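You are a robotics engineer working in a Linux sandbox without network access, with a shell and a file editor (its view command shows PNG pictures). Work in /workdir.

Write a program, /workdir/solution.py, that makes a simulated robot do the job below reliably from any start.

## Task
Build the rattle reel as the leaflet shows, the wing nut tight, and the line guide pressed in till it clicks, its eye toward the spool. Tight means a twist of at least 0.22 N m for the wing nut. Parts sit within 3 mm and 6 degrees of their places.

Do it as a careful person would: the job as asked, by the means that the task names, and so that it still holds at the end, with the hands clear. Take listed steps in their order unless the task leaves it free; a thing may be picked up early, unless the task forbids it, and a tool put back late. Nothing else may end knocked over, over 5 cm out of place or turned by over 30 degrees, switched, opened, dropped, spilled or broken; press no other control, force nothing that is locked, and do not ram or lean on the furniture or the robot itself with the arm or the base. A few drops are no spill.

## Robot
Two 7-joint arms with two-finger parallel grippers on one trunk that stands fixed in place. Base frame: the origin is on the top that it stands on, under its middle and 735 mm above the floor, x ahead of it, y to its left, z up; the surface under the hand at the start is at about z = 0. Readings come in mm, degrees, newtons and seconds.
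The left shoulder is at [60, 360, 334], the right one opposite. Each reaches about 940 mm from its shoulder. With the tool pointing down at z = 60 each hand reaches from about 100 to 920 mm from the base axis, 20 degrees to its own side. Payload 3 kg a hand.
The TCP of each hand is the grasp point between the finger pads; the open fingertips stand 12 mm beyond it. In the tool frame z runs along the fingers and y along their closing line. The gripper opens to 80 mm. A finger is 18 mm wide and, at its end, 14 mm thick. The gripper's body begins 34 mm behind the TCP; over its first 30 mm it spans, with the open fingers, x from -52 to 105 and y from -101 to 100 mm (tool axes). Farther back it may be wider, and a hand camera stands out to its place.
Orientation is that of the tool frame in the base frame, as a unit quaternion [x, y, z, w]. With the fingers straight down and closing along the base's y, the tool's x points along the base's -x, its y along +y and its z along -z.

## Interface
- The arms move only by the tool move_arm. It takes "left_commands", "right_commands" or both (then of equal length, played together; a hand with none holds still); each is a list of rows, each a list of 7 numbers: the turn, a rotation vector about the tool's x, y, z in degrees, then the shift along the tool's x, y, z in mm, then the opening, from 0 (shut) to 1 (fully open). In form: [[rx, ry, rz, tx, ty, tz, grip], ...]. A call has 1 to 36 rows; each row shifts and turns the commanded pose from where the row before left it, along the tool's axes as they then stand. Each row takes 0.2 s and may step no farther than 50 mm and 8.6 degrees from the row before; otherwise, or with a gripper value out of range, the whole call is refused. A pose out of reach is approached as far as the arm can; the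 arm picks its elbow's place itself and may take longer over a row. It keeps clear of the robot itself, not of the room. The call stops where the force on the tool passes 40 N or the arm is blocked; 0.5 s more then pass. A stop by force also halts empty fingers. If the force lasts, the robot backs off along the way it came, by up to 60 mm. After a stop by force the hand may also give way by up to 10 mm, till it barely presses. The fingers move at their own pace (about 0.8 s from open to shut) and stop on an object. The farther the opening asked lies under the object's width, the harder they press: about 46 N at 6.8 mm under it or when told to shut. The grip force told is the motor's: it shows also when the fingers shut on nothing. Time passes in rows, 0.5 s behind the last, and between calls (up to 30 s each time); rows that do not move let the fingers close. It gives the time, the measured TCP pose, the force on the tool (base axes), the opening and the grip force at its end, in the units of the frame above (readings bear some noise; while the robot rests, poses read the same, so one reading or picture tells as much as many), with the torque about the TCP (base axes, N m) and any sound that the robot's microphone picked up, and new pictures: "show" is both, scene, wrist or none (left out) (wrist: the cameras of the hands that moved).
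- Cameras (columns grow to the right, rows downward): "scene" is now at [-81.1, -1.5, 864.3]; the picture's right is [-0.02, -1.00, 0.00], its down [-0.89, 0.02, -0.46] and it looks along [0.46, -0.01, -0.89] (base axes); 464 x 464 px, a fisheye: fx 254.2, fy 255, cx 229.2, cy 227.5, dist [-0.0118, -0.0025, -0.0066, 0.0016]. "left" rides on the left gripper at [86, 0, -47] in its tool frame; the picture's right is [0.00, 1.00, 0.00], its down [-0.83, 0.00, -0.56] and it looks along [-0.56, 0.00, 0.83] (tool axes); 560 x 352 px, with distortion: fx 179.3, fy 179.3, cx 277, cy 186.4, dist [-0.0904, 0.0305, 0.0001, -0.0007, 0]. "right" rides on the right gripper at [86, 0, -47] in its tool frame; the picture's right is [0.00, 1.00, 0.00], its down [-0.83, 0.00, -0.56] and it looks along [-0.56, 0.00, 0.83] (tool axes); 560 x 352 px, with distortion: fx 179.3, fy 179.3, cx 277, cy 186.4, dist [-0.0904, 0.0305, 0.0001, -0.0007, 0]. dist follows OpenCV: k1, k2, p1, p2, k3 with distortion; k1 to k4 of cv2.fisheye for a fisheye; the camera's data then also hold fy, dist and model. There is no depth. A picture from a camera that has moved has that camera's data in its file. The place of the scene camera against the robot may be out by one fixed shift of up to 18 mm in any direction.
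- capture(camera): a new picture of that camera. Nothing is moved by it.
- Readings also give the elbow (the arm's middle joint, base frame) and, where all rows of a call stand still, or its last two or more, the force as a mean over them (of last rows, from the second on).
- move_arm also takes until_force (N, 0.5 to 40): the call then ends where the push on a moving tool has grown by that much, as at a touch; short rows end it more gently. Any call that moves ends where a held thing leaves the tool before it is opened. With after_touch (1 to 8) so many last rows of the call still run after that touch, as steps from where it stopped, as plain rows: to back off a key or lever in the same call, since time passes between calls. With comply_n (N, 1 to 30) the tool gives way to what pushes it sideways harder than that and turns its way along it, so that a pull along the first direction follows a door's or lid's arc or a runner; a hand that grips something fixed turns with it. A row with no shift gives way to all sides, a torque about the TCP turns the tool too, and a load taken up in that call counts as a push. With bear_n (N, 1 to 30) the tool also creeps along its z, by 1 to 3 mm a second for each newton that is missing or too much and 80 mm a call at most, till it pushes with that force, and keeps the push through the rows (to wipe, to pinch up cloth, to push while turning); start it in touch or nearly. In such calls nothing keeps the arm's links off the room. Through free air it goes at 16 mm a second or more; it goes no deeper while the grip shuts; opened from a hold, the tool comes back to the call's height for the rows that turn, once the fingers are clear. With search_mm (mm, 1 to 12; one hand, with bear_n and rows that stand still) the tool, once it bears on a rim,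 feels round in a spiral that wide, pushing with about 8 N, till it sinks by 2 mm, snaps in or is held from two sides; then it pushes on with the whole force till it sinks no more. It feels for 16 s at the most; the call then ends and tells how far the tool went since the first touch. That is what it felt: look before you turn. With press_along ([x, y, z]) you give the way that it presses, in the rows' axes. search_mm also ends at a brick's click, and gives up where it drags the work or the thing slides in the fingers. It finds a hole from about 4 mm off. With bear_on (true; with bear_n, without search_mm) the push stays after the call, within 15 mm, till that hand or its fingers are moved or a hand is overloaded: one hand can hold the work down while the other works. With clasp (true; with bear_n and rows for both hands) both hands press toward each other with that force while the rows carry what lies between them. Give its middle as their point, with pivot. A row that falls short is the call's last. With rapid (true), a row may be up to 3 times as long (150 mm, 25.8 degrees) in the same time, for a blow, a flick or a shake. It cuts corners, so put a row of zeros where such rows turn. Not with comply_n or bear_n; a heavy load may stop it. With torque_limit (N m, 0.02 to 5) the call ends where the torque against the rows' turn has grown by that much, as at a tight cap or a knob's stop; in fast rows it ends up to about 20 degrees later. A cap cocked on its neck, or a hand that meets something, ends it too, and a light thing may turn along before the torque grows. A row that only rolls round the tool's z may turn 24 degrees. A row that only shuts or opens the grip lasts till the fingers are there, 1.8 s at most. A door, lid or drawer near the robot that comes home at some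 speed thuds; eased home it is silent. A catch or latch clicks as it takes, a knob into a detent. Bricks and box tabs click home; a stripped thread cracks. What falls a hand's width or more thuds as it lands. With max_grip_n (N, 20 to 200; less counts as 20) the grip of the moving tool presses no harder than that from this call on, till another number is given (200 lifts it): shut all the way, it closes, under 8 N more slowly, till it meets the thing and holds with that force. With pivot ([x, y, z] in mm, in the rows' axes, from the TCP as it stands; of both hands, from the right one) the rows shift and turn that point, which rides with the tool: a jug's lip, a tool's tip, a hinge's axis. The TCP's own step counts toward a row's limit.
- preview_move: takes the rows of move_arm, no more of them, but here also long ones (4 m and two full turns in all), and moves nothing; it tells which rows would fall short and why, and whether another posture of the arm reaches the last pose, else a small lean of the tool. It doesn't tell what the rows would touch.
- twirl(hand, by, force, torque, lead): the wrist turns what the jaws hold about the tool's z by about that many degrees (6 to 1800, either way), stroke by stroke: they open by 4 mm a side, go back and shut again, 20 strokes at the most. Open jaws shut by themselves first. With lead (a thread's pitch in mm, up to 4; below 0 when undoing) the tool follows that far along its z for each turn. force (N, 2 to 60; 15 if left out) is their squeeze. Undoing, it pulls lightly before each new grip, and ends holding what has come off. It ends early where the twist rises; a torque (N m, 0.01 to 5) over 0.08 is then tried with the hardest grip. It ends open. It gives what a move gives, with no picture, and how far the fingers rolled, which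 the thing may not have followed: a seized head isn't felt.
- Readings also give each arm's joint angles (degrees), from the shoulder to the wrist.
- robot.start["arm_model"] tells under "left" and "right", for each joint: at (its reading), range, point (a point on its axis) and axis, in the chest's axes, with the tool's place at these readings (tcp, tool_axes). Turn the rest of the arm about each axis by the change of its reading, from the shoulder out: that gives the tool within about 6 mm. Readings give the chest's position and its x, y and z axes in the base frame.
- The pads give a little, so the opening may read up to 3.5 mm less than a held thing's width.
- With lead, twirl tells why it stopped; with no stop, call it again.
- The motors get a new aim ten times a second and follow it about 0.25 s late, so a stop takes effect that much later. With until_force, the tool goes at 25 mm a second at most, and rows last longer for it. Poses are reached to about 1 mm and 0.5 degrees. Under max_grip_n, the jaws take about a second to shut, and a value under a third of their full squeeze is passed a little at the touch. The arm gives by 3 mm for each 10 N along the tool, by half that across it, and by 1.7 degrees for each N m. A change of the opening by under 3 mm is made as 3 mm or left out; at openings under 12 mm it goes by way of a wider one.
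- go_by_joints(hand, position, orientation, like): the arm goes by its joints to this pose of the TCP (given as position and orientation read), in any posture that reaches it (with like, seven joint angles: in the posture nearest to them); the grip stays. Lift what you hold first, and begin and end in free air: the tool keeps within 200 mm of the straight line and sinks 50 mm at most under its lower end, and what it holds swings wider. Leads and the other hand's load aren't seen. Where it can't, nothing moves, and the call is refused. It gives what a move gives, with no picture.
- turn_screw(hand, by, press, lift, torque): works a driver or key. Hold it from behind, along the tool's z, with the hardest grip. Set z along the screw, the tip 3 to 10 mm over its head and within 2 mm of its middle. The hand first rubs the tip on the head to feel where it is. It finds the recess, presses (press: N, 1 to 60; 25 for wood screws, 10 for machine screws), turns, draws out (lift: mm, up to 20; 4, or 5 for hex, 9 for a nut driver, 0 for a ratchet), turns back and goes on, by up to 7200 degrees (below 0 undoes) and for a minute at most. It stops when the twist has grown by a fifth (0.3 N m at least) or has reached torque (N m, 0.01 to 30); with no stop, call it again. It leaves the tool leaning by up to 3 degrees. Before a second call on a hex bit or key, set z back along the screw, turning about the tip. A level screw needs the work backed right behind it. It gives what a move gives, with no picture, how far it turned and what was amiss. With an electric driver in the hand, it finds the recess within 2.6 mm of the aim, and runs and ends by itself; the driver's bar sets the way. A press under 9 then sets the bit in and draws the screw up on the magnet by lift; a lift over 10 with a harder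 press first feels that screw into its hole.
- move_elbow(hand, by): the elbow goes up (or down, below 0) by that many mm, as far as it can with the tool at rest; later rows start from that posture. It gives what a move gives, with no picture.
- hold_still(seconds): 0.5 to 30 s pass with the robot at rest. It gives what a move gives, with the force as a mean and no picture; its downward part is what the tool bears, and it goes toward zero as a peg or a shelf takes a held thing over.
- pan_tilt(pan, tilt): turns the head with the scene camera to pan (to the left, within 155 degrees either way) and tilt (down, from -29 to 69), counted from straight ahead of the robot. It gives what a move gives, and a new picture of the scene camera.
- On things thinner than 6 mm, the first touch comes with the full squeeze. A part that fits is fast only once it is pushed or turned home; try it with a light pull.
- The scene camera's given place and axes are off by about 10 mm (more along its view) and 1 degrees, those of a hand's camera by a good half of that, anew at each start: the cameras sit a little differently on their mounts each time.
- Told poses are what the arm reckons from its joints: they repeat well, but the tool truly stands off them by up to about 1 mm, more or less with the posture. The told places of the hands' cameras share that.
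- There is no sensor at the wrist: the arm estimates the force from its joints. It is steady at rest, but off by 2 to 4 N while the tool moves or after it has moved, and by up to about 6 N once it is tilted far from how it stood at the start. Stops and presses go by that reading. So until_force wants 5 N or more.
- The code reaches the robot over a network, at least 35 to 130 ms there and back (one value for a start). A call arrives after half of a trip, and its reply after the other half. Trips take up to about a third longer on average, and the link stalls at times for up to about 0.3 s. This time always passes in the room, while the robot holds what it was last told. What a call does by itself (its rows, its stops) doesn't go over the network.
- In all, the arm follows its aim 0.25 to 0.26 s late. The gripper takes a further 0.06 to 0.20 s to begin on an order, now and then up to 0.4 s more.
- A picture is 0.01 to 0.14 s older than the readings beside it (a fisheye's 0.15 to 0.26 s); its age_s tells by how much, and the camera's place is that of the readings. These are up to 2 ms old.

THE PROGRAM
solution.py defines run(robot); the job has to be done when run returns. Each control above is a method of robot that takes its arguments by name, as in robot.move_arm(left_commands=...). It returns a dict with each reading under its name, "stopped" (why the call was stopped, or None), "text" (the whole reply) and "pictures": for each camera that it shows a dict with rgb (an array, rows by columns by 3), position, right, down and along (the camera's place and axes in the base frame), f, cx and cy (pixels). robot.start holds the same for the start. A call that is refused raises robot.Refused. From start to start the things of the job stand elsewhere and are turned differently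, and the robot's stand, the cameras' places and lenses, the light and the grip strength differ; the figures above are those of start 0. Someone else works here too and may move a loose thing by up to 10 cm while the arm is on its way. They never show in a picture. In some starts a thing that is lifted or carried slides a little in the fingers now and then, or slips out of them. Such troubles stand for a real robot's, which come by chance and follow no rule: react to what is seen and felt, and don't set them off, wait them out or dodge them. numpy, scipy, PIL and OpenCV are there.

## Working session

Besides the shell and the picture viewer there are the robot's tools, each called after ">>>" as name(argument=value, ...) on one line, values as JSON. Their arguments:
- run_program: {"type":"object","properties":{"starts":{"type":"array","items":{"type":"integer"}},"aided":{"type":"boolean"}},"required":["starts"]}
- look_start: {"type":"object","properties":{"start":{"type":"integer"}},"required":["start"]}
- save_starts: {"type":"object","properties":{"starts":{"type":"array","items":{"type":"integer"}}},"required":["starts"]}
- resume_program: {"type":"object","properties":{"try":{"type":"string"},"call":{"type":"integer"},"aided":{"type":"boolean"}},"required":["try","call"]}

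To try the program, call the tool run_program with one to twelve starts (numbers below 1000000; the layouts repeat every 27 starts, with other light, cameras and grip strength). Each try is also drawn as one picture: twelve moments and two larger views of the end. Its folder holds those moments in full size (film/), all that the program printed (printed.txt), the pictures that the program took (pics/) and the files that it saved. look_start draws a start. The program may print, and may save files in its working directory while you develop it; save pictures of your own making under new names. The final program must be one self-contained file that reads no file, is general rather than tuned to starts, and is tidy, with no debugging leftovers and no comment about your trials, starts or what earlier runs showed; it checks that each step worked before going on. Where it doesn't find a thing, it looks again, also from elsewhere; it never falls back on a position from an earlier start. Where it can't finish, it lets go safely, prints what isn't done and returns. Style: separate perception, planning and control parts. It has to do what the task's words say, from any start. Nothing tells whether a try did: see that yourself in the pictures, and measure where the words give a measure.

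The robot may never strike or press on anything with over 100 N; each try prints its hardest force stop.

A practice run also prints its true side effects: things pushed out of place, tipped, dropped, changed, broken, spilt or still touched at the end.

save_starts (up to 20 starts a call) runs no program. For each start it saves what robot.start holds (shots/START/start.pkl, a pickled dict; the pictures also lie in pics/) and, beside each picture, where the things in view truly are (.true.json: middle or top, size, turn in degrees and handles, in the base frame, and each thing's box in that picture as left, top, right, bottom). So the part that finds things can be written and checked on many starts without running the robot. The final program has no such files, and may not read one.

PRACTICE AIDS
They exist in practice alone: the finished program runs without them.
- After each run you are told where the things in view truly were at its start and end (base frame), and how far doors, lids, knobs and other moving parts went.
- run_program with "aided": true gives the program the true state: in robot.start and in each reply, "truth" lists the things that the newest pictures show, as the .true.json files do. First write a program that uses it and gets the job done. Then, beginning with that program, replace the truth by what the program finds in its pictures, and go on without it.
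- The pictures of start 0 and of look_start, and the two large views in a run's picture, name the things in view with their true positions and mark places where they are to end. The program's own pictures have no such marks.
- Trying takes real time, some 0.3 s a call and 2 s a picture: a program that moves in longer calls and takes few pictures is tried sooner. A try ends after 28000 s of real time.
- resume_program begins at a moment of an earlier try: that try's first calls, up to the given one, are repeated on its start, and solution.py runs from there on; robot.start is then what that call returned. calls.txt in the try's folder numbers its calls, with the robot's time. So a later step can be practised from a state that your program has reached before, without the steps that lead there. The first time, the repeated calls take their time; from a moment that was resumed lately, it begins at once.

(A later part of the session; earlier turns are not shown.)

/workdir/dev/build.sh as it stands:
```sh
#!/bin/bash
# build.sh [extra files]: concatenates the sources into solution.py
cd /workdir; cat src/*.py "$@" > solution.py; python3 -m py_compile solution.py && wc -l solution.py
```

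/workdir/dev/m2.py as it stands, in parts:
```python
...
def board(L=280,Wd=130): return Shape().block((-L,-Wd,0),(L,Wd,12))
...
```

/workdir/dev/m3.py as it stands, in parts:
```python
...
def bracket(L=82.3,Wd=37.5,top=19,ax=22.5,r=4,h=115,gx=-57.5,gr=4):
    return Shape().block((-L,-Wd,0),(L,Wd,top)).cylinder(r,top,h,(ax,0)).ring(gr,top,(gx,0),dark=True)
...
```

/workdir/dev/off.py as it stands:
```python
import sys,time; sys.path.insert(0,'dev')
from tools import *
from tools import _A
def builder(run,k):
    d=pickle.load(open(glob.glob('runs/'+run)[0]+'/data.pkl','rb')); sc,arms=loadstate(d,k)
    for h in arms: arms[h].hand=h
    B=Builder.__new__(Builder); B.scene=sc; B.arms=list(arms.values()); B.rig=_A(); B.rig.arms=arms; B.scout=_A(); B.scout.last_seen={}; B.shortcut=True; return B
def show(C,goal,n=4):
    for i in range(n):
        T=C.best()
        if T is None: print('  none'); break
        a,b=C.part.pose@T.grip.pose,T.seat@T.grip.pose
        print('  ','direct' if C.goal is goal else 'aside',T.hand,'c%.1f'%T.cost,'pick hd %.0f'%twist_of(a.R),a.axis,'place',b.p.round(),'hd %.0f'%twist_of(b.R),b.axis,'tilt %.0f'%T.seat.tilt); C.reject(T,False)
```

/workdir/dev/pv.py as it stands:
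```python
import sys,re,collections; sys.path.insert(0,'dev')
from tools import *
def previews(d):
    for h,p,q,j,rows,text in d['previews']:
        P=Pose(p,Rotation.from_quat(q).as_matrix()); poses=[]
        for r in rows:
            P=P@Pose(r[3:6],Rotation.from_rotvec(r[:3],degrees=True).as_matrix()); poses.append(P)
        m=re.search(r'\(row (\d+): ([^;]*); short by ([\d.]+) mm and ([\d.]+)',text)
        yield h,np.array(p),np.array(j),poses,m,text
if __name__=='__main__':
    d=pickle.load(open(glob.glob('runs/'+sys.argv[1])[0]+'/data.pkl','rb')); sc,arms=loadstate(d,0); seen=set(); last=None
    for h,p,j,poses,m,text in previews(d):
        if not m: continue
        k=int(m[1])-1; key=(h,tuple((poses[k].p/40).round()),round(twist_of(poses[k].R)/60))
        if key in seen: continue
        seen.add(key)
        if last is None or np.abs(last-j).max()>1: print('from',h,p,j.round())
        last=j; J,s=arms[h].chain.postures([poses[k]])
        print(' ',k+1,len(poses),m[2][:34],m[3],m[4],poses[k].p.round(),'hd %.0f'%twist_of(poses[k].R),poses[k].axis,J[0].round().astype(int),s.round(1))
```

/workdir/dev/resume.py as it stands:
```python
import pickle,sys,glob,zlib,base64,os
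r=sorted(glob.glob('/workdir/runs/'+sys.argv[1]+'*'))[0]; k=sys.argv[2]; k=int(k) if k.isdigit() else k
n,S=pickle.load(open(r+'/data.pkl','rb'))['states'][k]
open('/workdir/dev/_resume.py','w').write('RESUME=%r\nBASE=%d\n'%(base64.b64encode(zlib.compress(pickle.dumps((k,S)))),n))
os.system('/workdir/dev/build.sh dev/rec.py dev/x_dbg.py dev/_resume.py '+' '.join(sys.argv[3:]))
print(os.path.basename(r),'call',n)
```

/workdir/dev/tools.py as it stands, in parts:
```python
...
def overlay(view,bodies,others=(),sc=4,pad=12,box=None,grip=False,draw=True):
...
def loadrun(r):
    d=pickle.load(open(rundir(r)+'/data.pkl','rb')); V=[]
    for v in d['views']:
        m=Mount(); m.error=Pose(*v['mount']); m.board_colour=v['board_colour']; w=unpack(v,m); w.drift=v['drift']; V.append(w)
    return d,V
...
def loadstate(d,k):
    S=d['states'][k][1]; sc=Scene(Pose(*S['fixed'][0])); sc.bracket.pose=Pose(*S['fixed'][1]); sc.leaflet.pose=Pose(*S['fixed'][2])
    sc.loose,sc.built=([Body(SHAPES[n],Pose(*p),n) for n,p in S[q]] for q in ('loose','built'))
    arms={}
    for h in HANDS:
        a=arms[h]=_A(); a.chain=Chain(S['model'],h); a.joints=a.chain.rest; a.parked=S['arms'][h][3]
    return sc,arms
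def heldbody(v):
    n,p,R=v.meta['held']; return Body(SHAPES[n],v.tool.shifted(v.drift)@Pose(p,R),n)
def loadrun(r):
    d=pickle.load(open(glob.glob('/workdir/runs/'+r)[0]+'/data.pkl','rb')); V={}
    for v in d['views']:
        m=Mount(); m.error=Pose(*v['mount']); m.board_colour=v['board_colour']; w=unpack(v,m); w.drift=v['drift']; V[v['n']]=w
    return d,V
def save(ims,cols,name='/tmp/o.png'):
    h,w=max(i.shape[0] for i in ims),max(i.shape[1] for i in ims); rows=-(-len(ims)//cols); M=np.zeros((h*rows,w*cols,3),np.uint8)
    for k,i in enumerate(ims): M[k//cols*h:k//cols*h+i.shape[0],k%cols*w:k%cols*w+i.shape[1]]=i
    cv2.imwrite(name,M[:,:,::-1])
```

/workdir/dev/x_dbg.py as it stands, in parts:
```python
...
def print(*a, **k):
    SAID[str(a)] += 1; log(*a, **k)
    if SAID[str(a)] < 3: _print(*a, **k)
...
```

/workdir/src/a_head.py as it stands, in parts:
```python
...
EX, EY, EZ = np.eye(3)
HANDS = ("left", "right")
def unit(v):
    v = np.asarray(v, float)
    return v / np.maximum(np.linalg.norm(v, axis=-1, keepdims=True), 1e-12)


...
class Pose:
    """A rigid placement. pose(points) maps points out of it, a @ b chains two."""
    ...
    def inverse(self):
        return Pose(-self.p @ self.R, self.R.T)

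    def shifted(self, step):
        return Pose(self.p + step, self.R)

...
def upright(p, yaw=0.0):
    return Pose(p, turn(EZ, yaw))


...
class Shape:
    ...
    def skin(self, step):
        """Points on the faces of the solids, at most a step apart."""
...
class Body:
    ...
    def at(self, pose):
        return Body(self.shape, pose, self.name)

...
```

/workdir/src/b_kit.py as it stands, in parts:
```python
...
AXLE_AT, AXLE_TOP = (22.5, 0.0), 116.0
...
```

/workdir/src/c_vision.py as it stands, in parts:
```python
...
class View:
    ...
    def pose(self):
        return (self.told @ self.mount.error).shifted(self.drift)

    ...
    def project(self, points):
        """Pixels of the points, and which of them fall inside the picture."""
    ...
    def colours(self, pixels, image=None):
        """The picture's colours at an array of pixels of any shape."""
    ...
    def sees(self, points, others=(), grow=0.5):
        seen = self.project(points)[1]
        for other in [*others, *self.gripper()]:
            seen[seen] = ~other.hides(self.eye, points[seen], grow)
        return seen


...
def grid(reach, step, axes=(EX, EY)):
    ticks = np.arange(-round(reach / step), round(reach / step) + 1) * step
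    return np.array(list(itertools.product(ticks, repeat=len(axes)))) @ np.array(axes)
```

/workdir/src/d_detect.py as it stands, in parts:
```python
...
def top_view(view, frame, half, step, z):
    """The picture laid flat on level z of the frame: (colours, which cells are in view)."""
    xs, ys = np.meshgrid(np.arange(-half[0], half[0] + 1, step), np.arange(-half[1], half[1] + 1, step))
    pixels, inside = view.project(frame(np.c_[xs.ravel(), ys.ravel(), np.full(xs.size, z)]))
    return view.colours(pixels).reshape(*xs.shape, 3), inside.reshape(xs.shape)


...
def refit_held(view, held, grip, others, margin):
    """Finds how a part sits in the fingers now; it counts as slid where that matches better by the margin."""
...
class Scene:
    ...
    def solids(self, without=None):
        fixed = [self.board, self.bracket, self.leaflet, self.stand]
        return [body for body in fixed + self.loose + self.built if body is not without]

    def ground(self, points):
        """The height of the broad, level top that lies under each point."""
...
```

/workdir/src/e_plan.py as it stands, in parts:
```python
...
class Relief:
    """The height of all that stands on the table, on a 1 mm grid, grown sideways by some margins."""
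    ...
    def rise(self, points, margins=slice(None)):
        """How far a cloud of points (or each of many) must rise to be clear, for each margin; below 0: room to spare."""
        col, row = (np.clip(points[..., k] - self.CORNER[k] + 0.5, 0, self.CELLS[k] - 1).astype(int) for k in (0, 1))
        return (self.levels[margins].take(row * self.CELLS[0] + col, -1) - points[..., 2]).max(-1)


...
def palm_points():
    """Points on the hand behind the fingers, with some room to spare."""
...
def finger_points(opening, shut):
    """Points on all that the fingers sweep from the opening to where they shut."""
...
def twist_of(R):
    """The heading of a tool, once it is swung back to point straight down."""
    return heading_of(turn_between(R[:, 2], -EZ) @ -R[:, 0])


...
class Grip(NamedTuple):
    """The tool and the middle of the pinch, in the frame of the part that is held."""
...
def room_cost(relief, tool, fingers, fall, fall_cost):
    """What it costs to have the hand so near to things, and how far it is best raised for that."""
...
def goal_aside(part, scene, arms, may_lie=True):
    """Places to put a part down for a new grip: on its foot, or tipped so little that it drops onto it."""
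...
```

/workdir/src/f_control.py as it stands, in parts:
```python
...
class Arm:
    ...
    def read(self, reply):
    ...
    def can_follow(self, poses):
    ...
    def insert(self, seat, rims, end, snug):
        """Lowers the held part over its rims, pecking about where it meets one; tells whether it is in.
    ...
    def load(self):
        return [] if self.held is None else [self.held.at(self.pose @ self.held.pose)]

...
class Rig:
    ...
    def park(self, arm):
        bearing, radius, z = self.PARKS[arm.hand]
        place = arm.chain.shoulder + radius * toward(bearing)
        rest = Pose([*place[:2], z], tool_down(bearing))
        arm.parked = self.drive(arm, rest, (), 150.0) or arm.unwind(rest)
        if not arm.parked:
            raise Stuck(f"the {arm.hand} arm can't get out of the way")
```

```bash
cd /workdir; ls runs/*/data.pkl | wc -l; cat > dev/t.py <<'EOF'
from off import *
import os
runs=[os.path.basename(os.path.dirname(f)) for f in sorted(glob.glob('runs/0[2-4]*/data.pkl'))]
seen=set()
for run in runs:
  try:
    d,V=loadrun(run); sc,_=loadstate(d,0)
  except Exception as e: continue
  s=run.split('start')[1]
  if s in seen or min(V)>12: continue
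  seen.add(s); ks=[k for k in sorted(V) if k<=d['states'][0][0]]
  for h in HANDS:
    vs=[V[k] for k in ks if V[k].meta['hand']==h]
    if not vs: continue
    pts=sc.board.pose(grid(200,10,(1.7*EX,EY))); pts=pts[sc.ground(pts)==0]
    T=np.median(np.vstack([v.colours(v.project(pts[v.sees(pts,sc.solids(),3)])[0],v.tones) for v in vs]),0)-vs[0].mount.board_colour
    out=[]
    for n in ('red half','bell','cream half','wing nut','guide'):
        t=[]
        for b in sc.loose:
          if b.name==n:
            for v in vs:
                p=b.pose(b.shape.middle+(b.shape.skin(3)-b.shape.middle)*[.7,.7,.7]); p=p[v.sees(p,sc.solids(b))]; t.append(v.colours(v.project(p)[0],v.tones))
        t=np.vstack(t); out.append((np.median(t,0)-vs[0].mount.board_colour)[:2] if len(t) else np.full(2,np.nan))
    print('%4s'%s,h[0],'board',vs[0].mount.board_colour,'table',T,*out)
EOF
python3 -c "import sys;sys.path.insert(0,'dev');exec(open('dev/t.py').read())"
```

```text
65
   0 l board [-0.14  0.1   4.52] table [ 0.29 -0.42  0.34] [ 1.   -0.18] [ 0.45 -0.98] [ 0.16 -0.21] [ 0.18 -0.16] [-0.42 -0.58]
   0 r board [-0.08  0.07  4.47] table [ 0.29 -0.45  0.42] [ 0.82 -0.15] [ 0.44 -1.04] [ 0.13 -0.16] [ 0.17 -0.16] [-0.38 -0.55]
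   2 l board [-0.12  0.1   4.57] table [ 0.29 -0.41  0.34] [ 1.01 -0.2 ] [ 0.41 -0.92] [ 0.18 -0.24] [ 0.18 -0.18] [-0.4  -0.58]
   2 r board [-0.13  0.11  4.42] table [ 0.28 -0.42  0.4 ] [nan nan] [ 0.36 -0.77] [nan nan] [ 0.15 -0.15] [-0.31 -0.54]
  23 l board [-0.11  0.08  4.56] table [ 0.29 -0.4   0.32] [ 0.91 -0.18] [ 0.36 -0.85] [ 0.16 -0.19] [ 0.19 -0.18] [-0.37 -0.55]
  23 r board [-0.11  0.05  4.47] table [ 0.28 -0.42  0.47] [ 1.2  -0.24] [ 0.35 -0.87] [ 0.15 -0.16] [ 0.2  -0.21] [-0.36 -0.52]
   5 l board [-0.15  0.11  4.55] table [ 0.28 -0.4   0.34] [ 0.99 -0.2 ] [ 0.49 -1.1 ] [ 0.16 -0.19] [ 0.13 -0.1 ] [-0.46 -0.54]
   5 r board [-0.19  0.15  4.76] table [ 0.28 -0.41  0.35] [nan nan] [ 0.43 -0.98] [ 0.16 -0.17] [ 0.14 -0.12] [-0.38 -0.48]
   7 l board [-0.14  0.07  4.8 ] table [ 0.27 -0.37  0.33] [ 0.81 -0.14] [ 0.41 -1.01] [ 0.16 -0.19] [ 0.12 -0.09] [-0.42 -0.56]
   7 r board [-0.13  0.05  4.57] table [ 0.27 -0.39  0.43] [ 1.14 -0.22] [ 0.38 -0.96] [ 0.16 -0.18] [ 0.11 -0.08] [-0.35 -0.52]
   8 l board [-0.1   0.09  4.81] table [ 0.27 -0.37  0.28] [ 1.06 -0.2 ] [ 0.42 -1.  ] [ 0.17 -0.19] [ 0.19 -0.19] [-0.44 -0.56]
   8 r board [-0.15  0.12  4.75] table [ 0.28 -0.4   0.36] [nan nan] [ 0.42 -1.01] [nan nan] [ 0.17 -0.15] [-0.37 -0.53]
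 101 l board [-0.13  0.09  4.73] table [ 0.27 -0.38  0.3 ] [ 0.94 -0.19] [ 0.41 -0.96] [ 0.16 -0.18] [ 0.18 -0.18] [-0.4  -0.52]
 101 r board [-0.15  0.1   4.7 ] table [ 0.28 -0.4   0.35] [nan nan] [ 0.4  -0.94] [ 0.15 -0.16] [ 0.14 -0.11] [-0.36 -0.47]
 104 l board [-0.11  0.1   4.63] table [ 0.28 -0.39  0.35] [ 0.86 -0.15] [ 0.35 -0.82] [ 0.15 -0.19] [ 0.2  -0.19] [-0.37 -0.56]
 104 r board [-0.12  0.1   4.68] table [ 0.27 -0.4   0.43] [ 1.11 -0.22] [ 0.33 -0.86] [ 0.13 -0.15] [ 0.19 -0.21] [-0.38 -0.51]
 109 l board [-0.14  0.15  4.7 ] table [ 0.27 -0.37  0.31] [ 1.   -0.17] [ 0.46 -1.05] [ 0.17 -0.21] [ 0.2  -0.22] [-0.4  -0.54]
 109 r board [-0.16  0.15  4.66] table [ 0.26 -0.38  0.4 ] [ 0.73 -0.14] [ 0.4  -0.93] [nan nan] [ 0.14 -0.12] [-0.32 -0.48]
 112 l board [-0.14  0.07  4.76] table [ 0.27 -0.37  0.31] [ 0.94 -0.17] [ 0.35 -0.89] [ 0.16 -0.17] [ 0.12 -0.08] [-0.4  -0.51]
 112 r board [-0.15  0.07  4.65] table [ 0.27 -0.4   0.39] [ 0.85 -0.17] [ 0.37 -0.97] [ 0.15 -0.16] [nan nan] [-0.35 -0.53]
 118 l board [-0.16  0.16  4.54] table [ 0.3  -0.43  0.32] [ 1.03 -0.2 ] [ 0.47 -1.06] [ 0.18 -0.23] [ 0.16 -0.14] [-0.47 -0.57]
 118 r board [-0.15  0.15  4.47] table [ 0.3  -0.43  0.45] [nan nan] [ 0.42 -0.96] [nan nan] [ 0.19 -0.2 ] [-0.39 -0.53]
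 139 l board [-0.22  0.17  4.54] table [ 0.28 -0.39  0.37] [ 1.1  -0.19] [ 0.35 -0.85] [ 0.16 -0.2 ] [ 0.14 -0.11] [-0.44 -0.54]
 139 r board [-0.13  0.12  4.66] table [ 0.27 -0.41  0.38] [ 0.91 -0.17] [ 0.37 -0.93] [ 0.14 -0.18] [ 0.14 -0.13] [-0.36 -0.47]
 143 l board [-0.11  0.06  4.47] table [ 0.29 -0.44  0.37] [ 1.07 -0.21] [ 0.47 -1.02] [ 0.16 -0.21] [nan nan] [-0.41 -0.6 ]
 143 r board [-0.11  0.06  4.4 ] table [ 0.29 -0.45  0.43] [nan nan] [ 0.52 -1.13] [ 0.14 -0.15] [ 0.16 -0.19] [-0.38 -0.55]
 144 l board [-0.15  0.12  4.62] table [ 0.3  -0.43  0.29] [ 0.73 -0.12] [ 0.48 -1.08] [ 0.18 -0.21] [ 0.21 -0.19] [-0.46 -0.56]
 144 r board [-0.11  0.1   4.53] table [ 0.29 -0.43  0.4 ] [ 0.88 -0.15] [ 0.48 -1.03] [ 0.15 -0.18] [ 0.13 -0.11] [-0.38 -0.51]
 147 l board [-0.14  0.12  4.54] table [ 0.29 -0.42  0.31] [ 1.01 -0.16] [ 0.37 -0.93] [ 0.17 -0.22] [ 0.24 -0.3 ] [-0.47 -0.57]
 147 r board [-0.12  0.11  4.58] table [ 0.28 -0.41  0.45] [nan nan] [ 0.33 -0.78] [ 0.17 -0.23] [ 0.19 -0.2 ] [-0.35 -0.5 ]
 156 l board [-0.07  0.06  4.6 ] table [ 0.28 -0.39  0.32] [ 1.01 -0.22] [ 0.45 -1.06] [ 0.15 -0.19] [ 0.12 -0.09] [-0.41 -0.58]
 156 r board [-0.11  0.09  4.57] table [ 0.26 -0.4   0.38] [nan nan] [ 0.46 -1.08] [ 0.14 -0.17] [ 0.13 -0.11] [-0.36 -0.47]
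 158 l board [-0.15  0.14  4.75] table [ 0.28 -0.38  0.35] [ 0.97 -0.18] [ 0.35 -0.87] [ 0.16 -0.17] [ 0.16 -0.14] [-0.41 -0.52]
 158 r board [-0.12  0.09  4.61] table [ 0.26 -0.4   0.37] [ 1.14 -0.23] [ 0.34 -0.84] [ 0.13 -0.14] [ 0.16 -0.18] [-0.35 -0.48]
```

```bash
cd /workdir; python3 - <<'EOF'
import sys; sys.path.insert(0,'dev')
from pv import *
d=pickle.load(open('runs/046_start144/data.pkl','rb')); sc,arms=loadstate(d,0)
for i,(h,p,j,poses,m,text) in enumerate(previews(d)):
    if i<7: continue
    print(i,h,p,j.round(),len(poses),poses[-1].p.round(),'hd %.0f'%twist_of(poses[-1].R),poses[-1].axis, (m[1],m[2][:40],m[3],poses[int(m[1])-1].p.round()) if m else text[:60])
    if i>22: break
EOF
sed -n 26,40p runs/046_start144/calls.txt | cut -c1-200
```

```text
7 left [ 255.2 -161.3  170. ] [ 81.  17. -10. 122.  -9.  47. -58.] 15 [ 326. -177.  190.] hd -46 [-0.29  0.31 -0.91] every row is in reach
8 left [ 325.6 -176.5  190.1] [ 76.  33. -18.  92.  15.  81.   7.] 13 [ 263. -126.  190.] hd 34 [-0.21 -0.15 -0.97] every row is in reach
9 left [ 262.5 -125.6  190.4] [ 90.   9. -26. 132.  28.  42.  77.] 17 [ 293. -387.   15.] hd -150 [-0.15 -0.08 -0.99] every row is in reach
10 left [ 292.8 -387.1   82.9] [ 42.  77.  58.  58. -52.  67. -63.] 13 [ 305. -215.   99.] hd -30 [ 0.15 -0.09 -0.98] ('2', 'the arm would meet the other arm', '22.0', array([ 293., -387.,  150.]))
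11 left [ 292.8 -387.1   82.9] [ 42.  77.  58.  58. -52.  67. -63.] 13 [ 305. -215.   99.] hd -30 [ 0.15 -0.09 -0.98] ('2', 'the arm would meet the other arm', '22.0', array([ 293., -387.,  150.]))
12 left [ 292.8 -387.1   82.9] [ 42.  77.  58.  58. -52.  67. -63.] 13 [ 305. -215.   99.] hd -30 [ 0.15 -0.09 -0.98] ('2', 'the arm would meet the other arm', '22.0', array([ 293., -387.,  150.]))
13 left [ 292.8 -387.1   82.9] [ 42.  77.  58.  58. -52.  67. -63.] 16 [ 305. -215.   99.] hd -30 [ 0.15 -0.09 -0.98] ('2', 'the arm would meet the other arm', '22.0', array([ 293., -387.,  150.]))
14 left [ 292.8 -387.1   82.9] [ 42.  77.  58.  58. -52.  67. -63.] 4 [ 293. -387.   16.] hd -150 [-0.15 -0.09 -0.98] every row is in reach
15 left [ 292.7 -387.    82.7] [ 42.  77.  58.  58. -51.  67. -63.] 10 [ 303. -215.   99.] hd -135 [-0.12 -0.12 -0.98] ('2', 'the arm would meet the other arm', '22.0', array([ 293., -387.,  149.]))
16 left [ 292.7 -387.    82.7] [ 42.  77.  58.  58. -51.  67. -63.] 13 [ 303. -215.   99.] hd -135 [-0.12 -0.12 -0.98] ('2', 'the arm would meet the other arm', '22.0', array([ 293., -387.,  149.]))
17 left [ 292.7 -387.    82.7] [ 42.  77.  58.  58. -51.  67. -63.] 15 [ 303. -215.   99.] hd -135 [-0.12 -0.12 -0.98] ('2', 'the arm would meet the other arm', '22.0', array([ 293., -387.,  149.]))
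18 left [ 292.7 -387.    82.7] [ 42.  77.  58.  58. -51.  67. -63.] 16 [ 303. -215.   99.] hd -135 [-0.12 -0.12 -0.98] ('2', 'the arm would meet the other arm', '22.0', array([ 293., -387.,  149.]))
19 left [ 292.7 -387.    82.7] [ 42.  77.  58.  58. -51.  67. -63.] 4 [ 293. -387.   15.] hd -150 [-0.15 -0.09 -0.98] every row is in reach
20 left [ 292.5 -386.9   82. ] [ 42.  77.  58.  58. -51.  66. -63.] 12 [ 303. -214.   99.] hd 150 [-0.15  0.09 -0.98] ('2', 'the arm would meet the other arm', '22.0', array([ 293., -387.,  149.]))
21 left [ 292.5 -386.9   82. ] [ 42.  77.  58.  58. -51.  66. -63.] 14 [ 303. -214.   99.] hd 150 [-0.15  0.09 -0.98] ('2', 'the arm would meet the other arm', '22.0', array([ 293., -387.,  149.]))
22 left [ 292.5 -386.9   82. ] [ 42.  77.  58.  58. -51.  66. -63.] 15 [ 303. -214.   99.] hd 150 [-0.15  0.09 -0.98] ('2', 'the arm would meet the other arm', '22.0', array([ 293., -387.,  149.]))
23 left [ 292.5 -386.9   82. ] [ 42.  77.  58.  58. -51.  66. -63.] 16 [ 303. -214.   99.] hd 150 [-0.15  0.09 -0.98] ('2', 'the arm would meet the other arm', '22.0', array([ 293., -387.,  149.]))
26 46.6 s move_arm
27 47.4 s move_arm
28 66.4 s preview_move
29 74.7 s move_arm
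30 74.8 s preview_move
31 74.8 s preview_move
32 74.9 s preview_move
33 75.0 s preview_move
34 75.1 s preview_move
35 76.3 s move_arm
36 76.4 s preview_move
37 76.5 s preview_move
38 76.6 s preview_move
39 76.7 s preview_move
40 76.8 s preview_move
```

View /workdir/runs/046_start144/film.png

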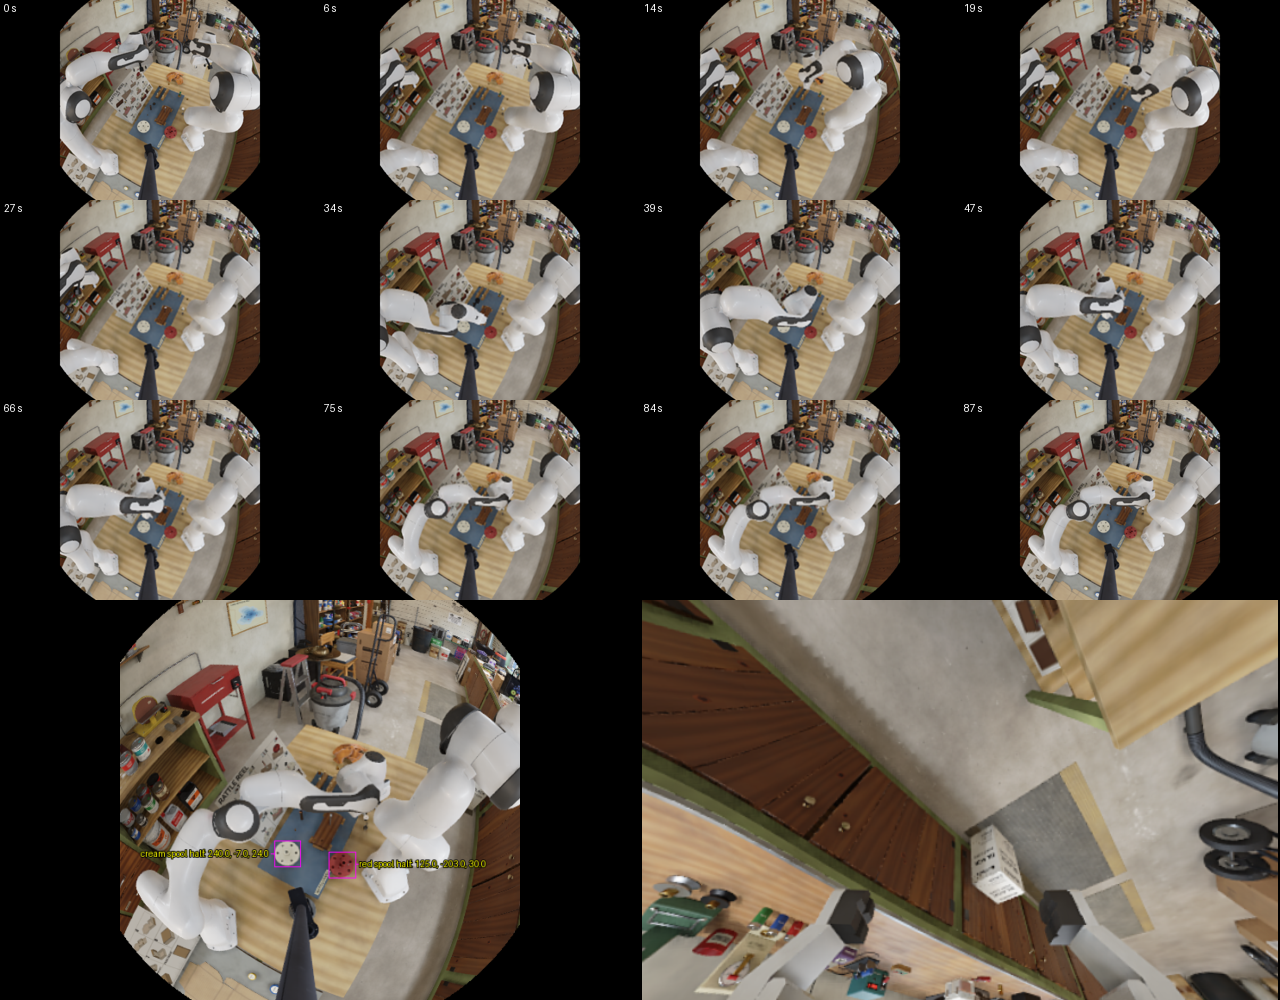

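```bash
cd /workdir; cat > dev/x_e.py <<'EOF'
def experiment(B):
    arm=B.rig.arms['left']; R=ROBOT
    def st(t): print(t, arm.pose.p, arm.joints.round(), arm.reply['left_elbow'], arm.reply['stopped'])
    st('start')
    for dz,back in itertools.product((0,30,60),(60,150,250)):
        a=arm.aim.shifted(dz*EZ); b=a.shifted(back*unit((arm.chain.shoulder-a.p)*[1,1,0]))
        print(dz,back,arm.can_follow([a,b,b.shifted(200*EZ)]))
    print(R.preview_move(left_commands=[[0,0,0,0,0,-150,.5]])['text'][:400])
    arm.read(R.move_elbow(hand='left',by=250)); st('elbow'); print(arm.reply['text'][:200])
    print(arm.can_follow([arm.aim.shifted(200*EZ)]))
    B.rig.park(arm); st('parked')
EOF
python3 dev/resume.py 046_start144 0 dev/x_e.py
```

```text
2480 solution.py
046_start144 call 27
```

>>> resume_program(try="046_start144", call=70)

```text
start 144: the program ran to its end; ended at 90 s after 25 calls; force stops 0; side effects: none; picture: runs/047_start144/film.png
truly, at the start (base frame, mm): spool spacer middle [294.0, -387.0, 6.0], turned 127.0 degrees; spool bushing middle [377.0, -111.0, 47.0], turned -45.0 degrees; red spool half middle [125.0, -203.0, 30.0], turned -31.0 degrees; cream spool half middle [240.0, -7.0, 24.0], turned 134.0 degrees; reel bell middle [609.0, -371.0, 9.0], turned 37.0 degrees; reel bell middle [376.0, -475.0, 9.0], turned 100.0 degrees; reel bell middle [599.0, -268.0, 21.0], turned -101.0 degrees; spool rung middle [451.0, -249.0, 42.0], turned -45.0 degrees; spool rung middle [487.0, -284.0, 42.0], turned -45.0 degrees; spool rung middle [522.0, -320.0, 42.0], turned -45.0 degrees; spool rung middle [490.0, -210.0, 42.0], turned -45.0 degrees; spool rung middle [525.0, -245.0, 42.0], turned -45.0 degrees; spool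 rung middle [561.0, -281.0, 42.0], turned -45.0 degrees; drag washer middle [419.0, -153.0, 22.0], turned -45.0 degrees; wing nut middle [250.0, -364.0, 10.0], turned -41.0 degrees; line guide middle [430.0, -411.0, 49.0], turned -45.0 degrees
truly, at the end (base frame, mm): spool spacer middle [294.0, -387.0, 6.0], turned 127.0 degrees; spool bushing middle [377.0, -111.0, 47.0], turned -45.0 degrees; red spool half middle [125.0, -203.0, 30.0], turned -31.0 degrees; cream spool half middle [240.0, -7.0, 24.0], turned 134.0 degrees; reel bell middle [609.0, -371.0, 9.0], turned 37.0 degrees; reel bell middle [376.0, -475.0, 9.0], turned 100.0 degrees; reel bell middle [599.0, -268.0, 21.0], turned -101.0 degrees; spool rung middle [451.0, -249.0, 42.0], turned -45.0 degrees; spool rung middle [487.0, -284.0, 42.0], turned -45.0 degrees; spool rung middle [522.0, -320.0, 42.0], turned -45.0 degrees; spool rung middle [490.0, -210.0, 42.0], turned -45.0 degrees; spool rung middle [525.0, -245.0, 42.0], turned -45.0 degrees; spool rung middle [561.0, -281.0, 42.0], turned -45.0 degrees; drag washer middle [419.0, -153.0, 22.0], turned -45.0 degrees; line guide middle [430.0, -411.0, 49.0], turned -45.0 degrees; reel bracket middle [288.0, -199.0, 70.0], turned -45.0 degrees
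start [ 292.7 -387.    82.1] [ 43.  81.  63.  52. -55.  73. 101.] [241.7, 89.0, 347.2] None
0 60 False
0 150 False
0 250 True
30 60 False
30 150 False
30 250 True
60 60 False
60 150 False
60 250 False
every row is in reach
  REACH 38 time: 88.5 | left_position: [292.9, -387.0, 82.6] | left_orientation: [-0.128, 0.988, -0.011, -0.087] | left_wrist_force: [2.7, 0.0, -0.9] | left_wrist_torque: [0.14, 0.19, -0.09] | left_width: 38.5 | left_grasp_
elbow [ 292.9 -387.    82.2] [ 46.  76.  53.  52. -44.  70.  99.] [235.0, 86.1, 361.0] None
time: 88.5
left_position: [292.9, -387.0, 82.6]
left_orientation: [-0.128, 0.988, -0.011, -0.087]
left_wrist_force: [2.7, 0.0, -0.9]
left_wrist_torque: [0.14, 0.19, -0.09]
left_width: 38.5
left_grasp_
False
  UNWIND left False
FAIL at 0 call 52     raise Stuck(f"the {arm.hand} arm can't get out of the way") <run_path>.Stuck: the left arm can't get out of the way
```

```bash
cd /workdir; cat > dev/t.py <<'EOF'
from off import *
d,V=loadrun('046_start139'); ks=sorted(V); print(ks[-5:]); sc,arms=loadstate(d,2)
v=V[ks[-1]]; h=heldbody(v); print(h.middle,h.pose.tilt,h.pose.yaw,[(t['centre'],t['tilt'],t['yaw']) for t in v.meta['truth'] if 'red' in t['name']]); print(v.tool.axis, twist_of(v.tool.R))
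sc.loose=[b for b in sc.loose if b.name!='red half']
ims=[overlay(v,[h],sc.solids(),sc=2,box=(0,0,560,352))]
g=Grip(Pose(*v.meta['held'][1:]).inverse(),38.5*EZ,22); h2=h.at(h.pose); print(refit_held(v,h2,g,sc.solids(),.25),h2.middle,h2.pose.tilt,h2.pose.yaw)
ims.append(overlay(v,[h2],sc.solids(),sc=2,box=(0,0,560,352)))
hold=v.tool.shifted(v.drift).inverse()@h2.pose
seat=sc.bracket.pose@Pose((*AXLE_AT,31)); 
for yaw in (0,):
    place=upright(seat.p,h.pose.yaw)@hold.inverse(); print('place',place.p,place.axis,place.R[2,1])
    rel=Relief(sc.solids()); print(room_cost(rel,place,finger_points(28,20),18.5,.03), rel.rise(place(finger_points(28,20))),rel.rise(place(palm_points())))
print(d['previews'][-1][-1][:300])
for h_ in arms: arms[h_].hand=h_
G=goal_aside(h2,sc,list(arms.values())); print(len(G.seats))
save(ims,1)
EOF
python3 -c "import sys;sys.path.insert(0,'dev');exec(open('dev/t.py').read())"; tail -14 runs/046_start139/calls.txt
```

```text
[118, 125, 131, 142, 149]
[ 303.2  -214.46  159.85] 0.2427100156440491 75.00422860224535 [([307.0, -215.0, 159.0], 20, -31.0)]
[-0.8   0.11 -0.59] -7.327681412028885
0.4494202435016632 [ 307.42 -215.03  158.81] 20.574147154577968 97.91878124761404
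place [ 312.6  -220.45   80.17] [-0.82  0.5  -0.27] 0.0015820450169846691
(inf, 0.0) [-24.42  38.93  59.88  59.89] [-17.44  -6.54  -6.51  -6.48]
every row is in reach
0
136 337.5 s preview_move
137 337.7 s preview_move
138 337.8 s preview_move
139 337.8 s preview_move
140 342.4 s move_arm
141 342.5 s preview_move
142 343.2 s move_arm
143 344.1 s move_arm
144 346.1 s move_arm
145 347.4 s move_arm
146 349.2 s move_arm
147 349.3 s preview_move
148 351.5 s move_arm
149 352.2 s move_arm
```

View /tmp/o.png

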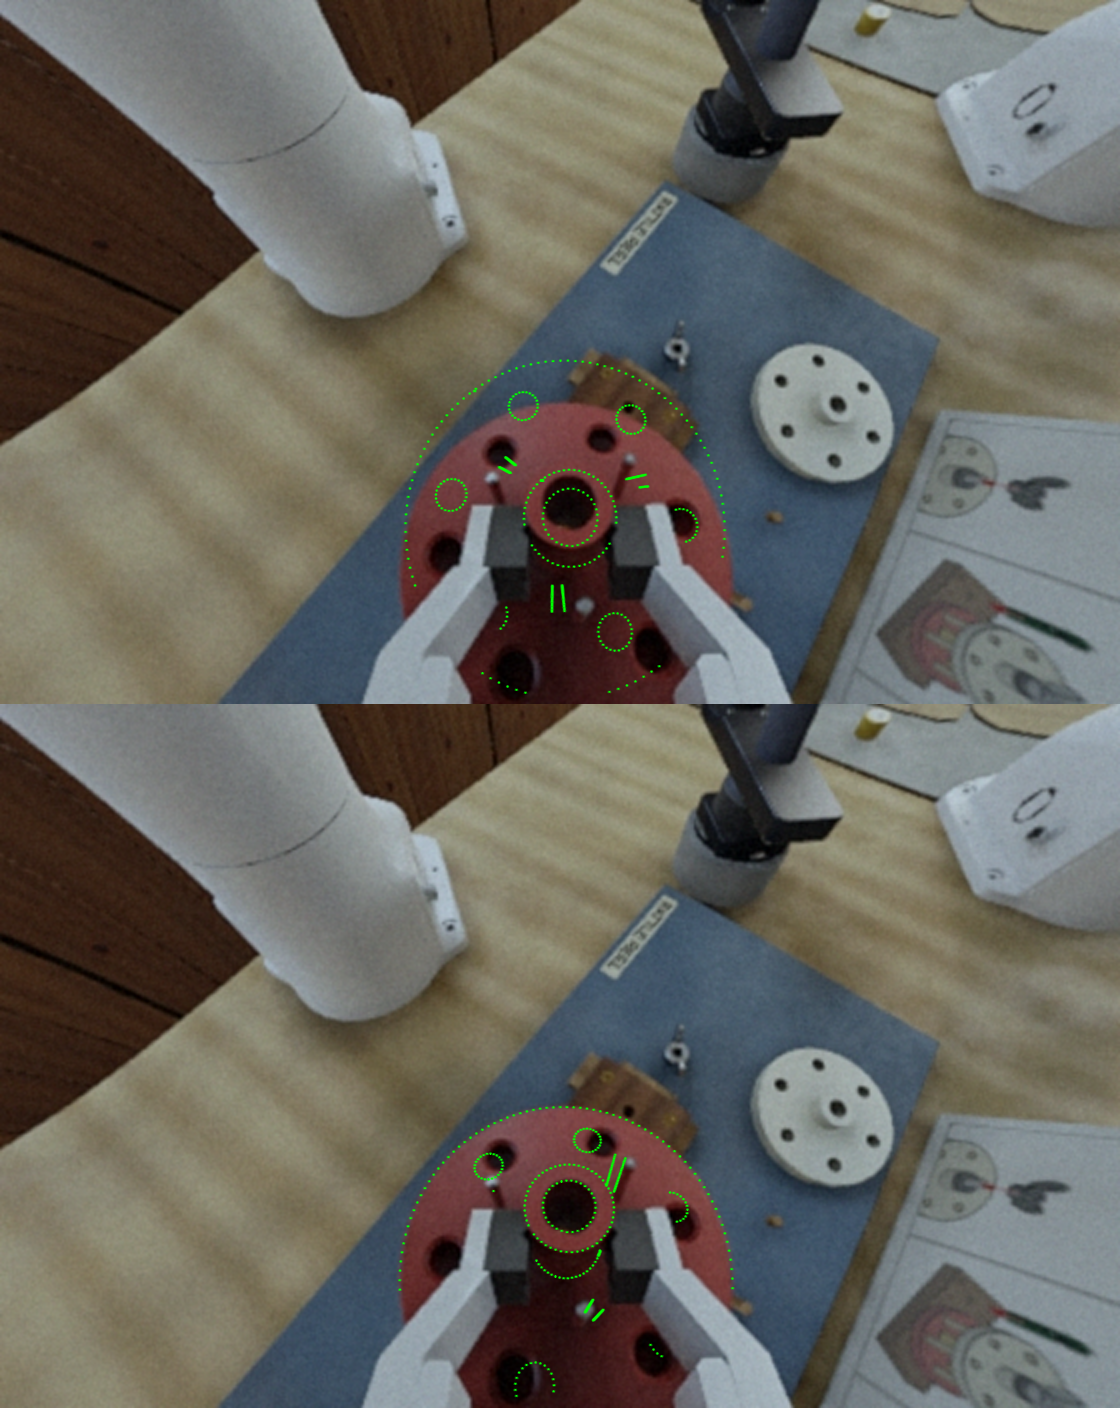

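```bash
cd /workdir; cat > dev/t.py <<'EOF'
from off import *
d,V=loadrun('046_start143'); sc,_=loadstate(d,13); ims=[]
for k in (893,900):
    c,ins=top_view(V[k],sc.board.pose@Pose([-220,-120,0]),(80,40),.25,12.2); im=c.clip(0,255).astype(np.uint8)[::-1].copy(); ims.append(im)
    m=(im.astype(int).sum(2)>480)&(im[:,:,2]>150); n,l,st,_=cv2.connectedComponentsWithStats(m.astype(np.uint8)); i=1+st[1:,4].argmax(); x,y,w,h=st[i,:4]; print(x/4-300,(x+w)/4-300,-80-y/4,-80-(y+h)/4)
save(ims,2)
EOF
python3 -c "import sys;sys.path.insert(0,'dev');exec(open('dev/t.py').read())"
```

```text
-264.75 -154.75 -119.0 -134.5
-265.0 -154.5 -118.5 -134.25
```

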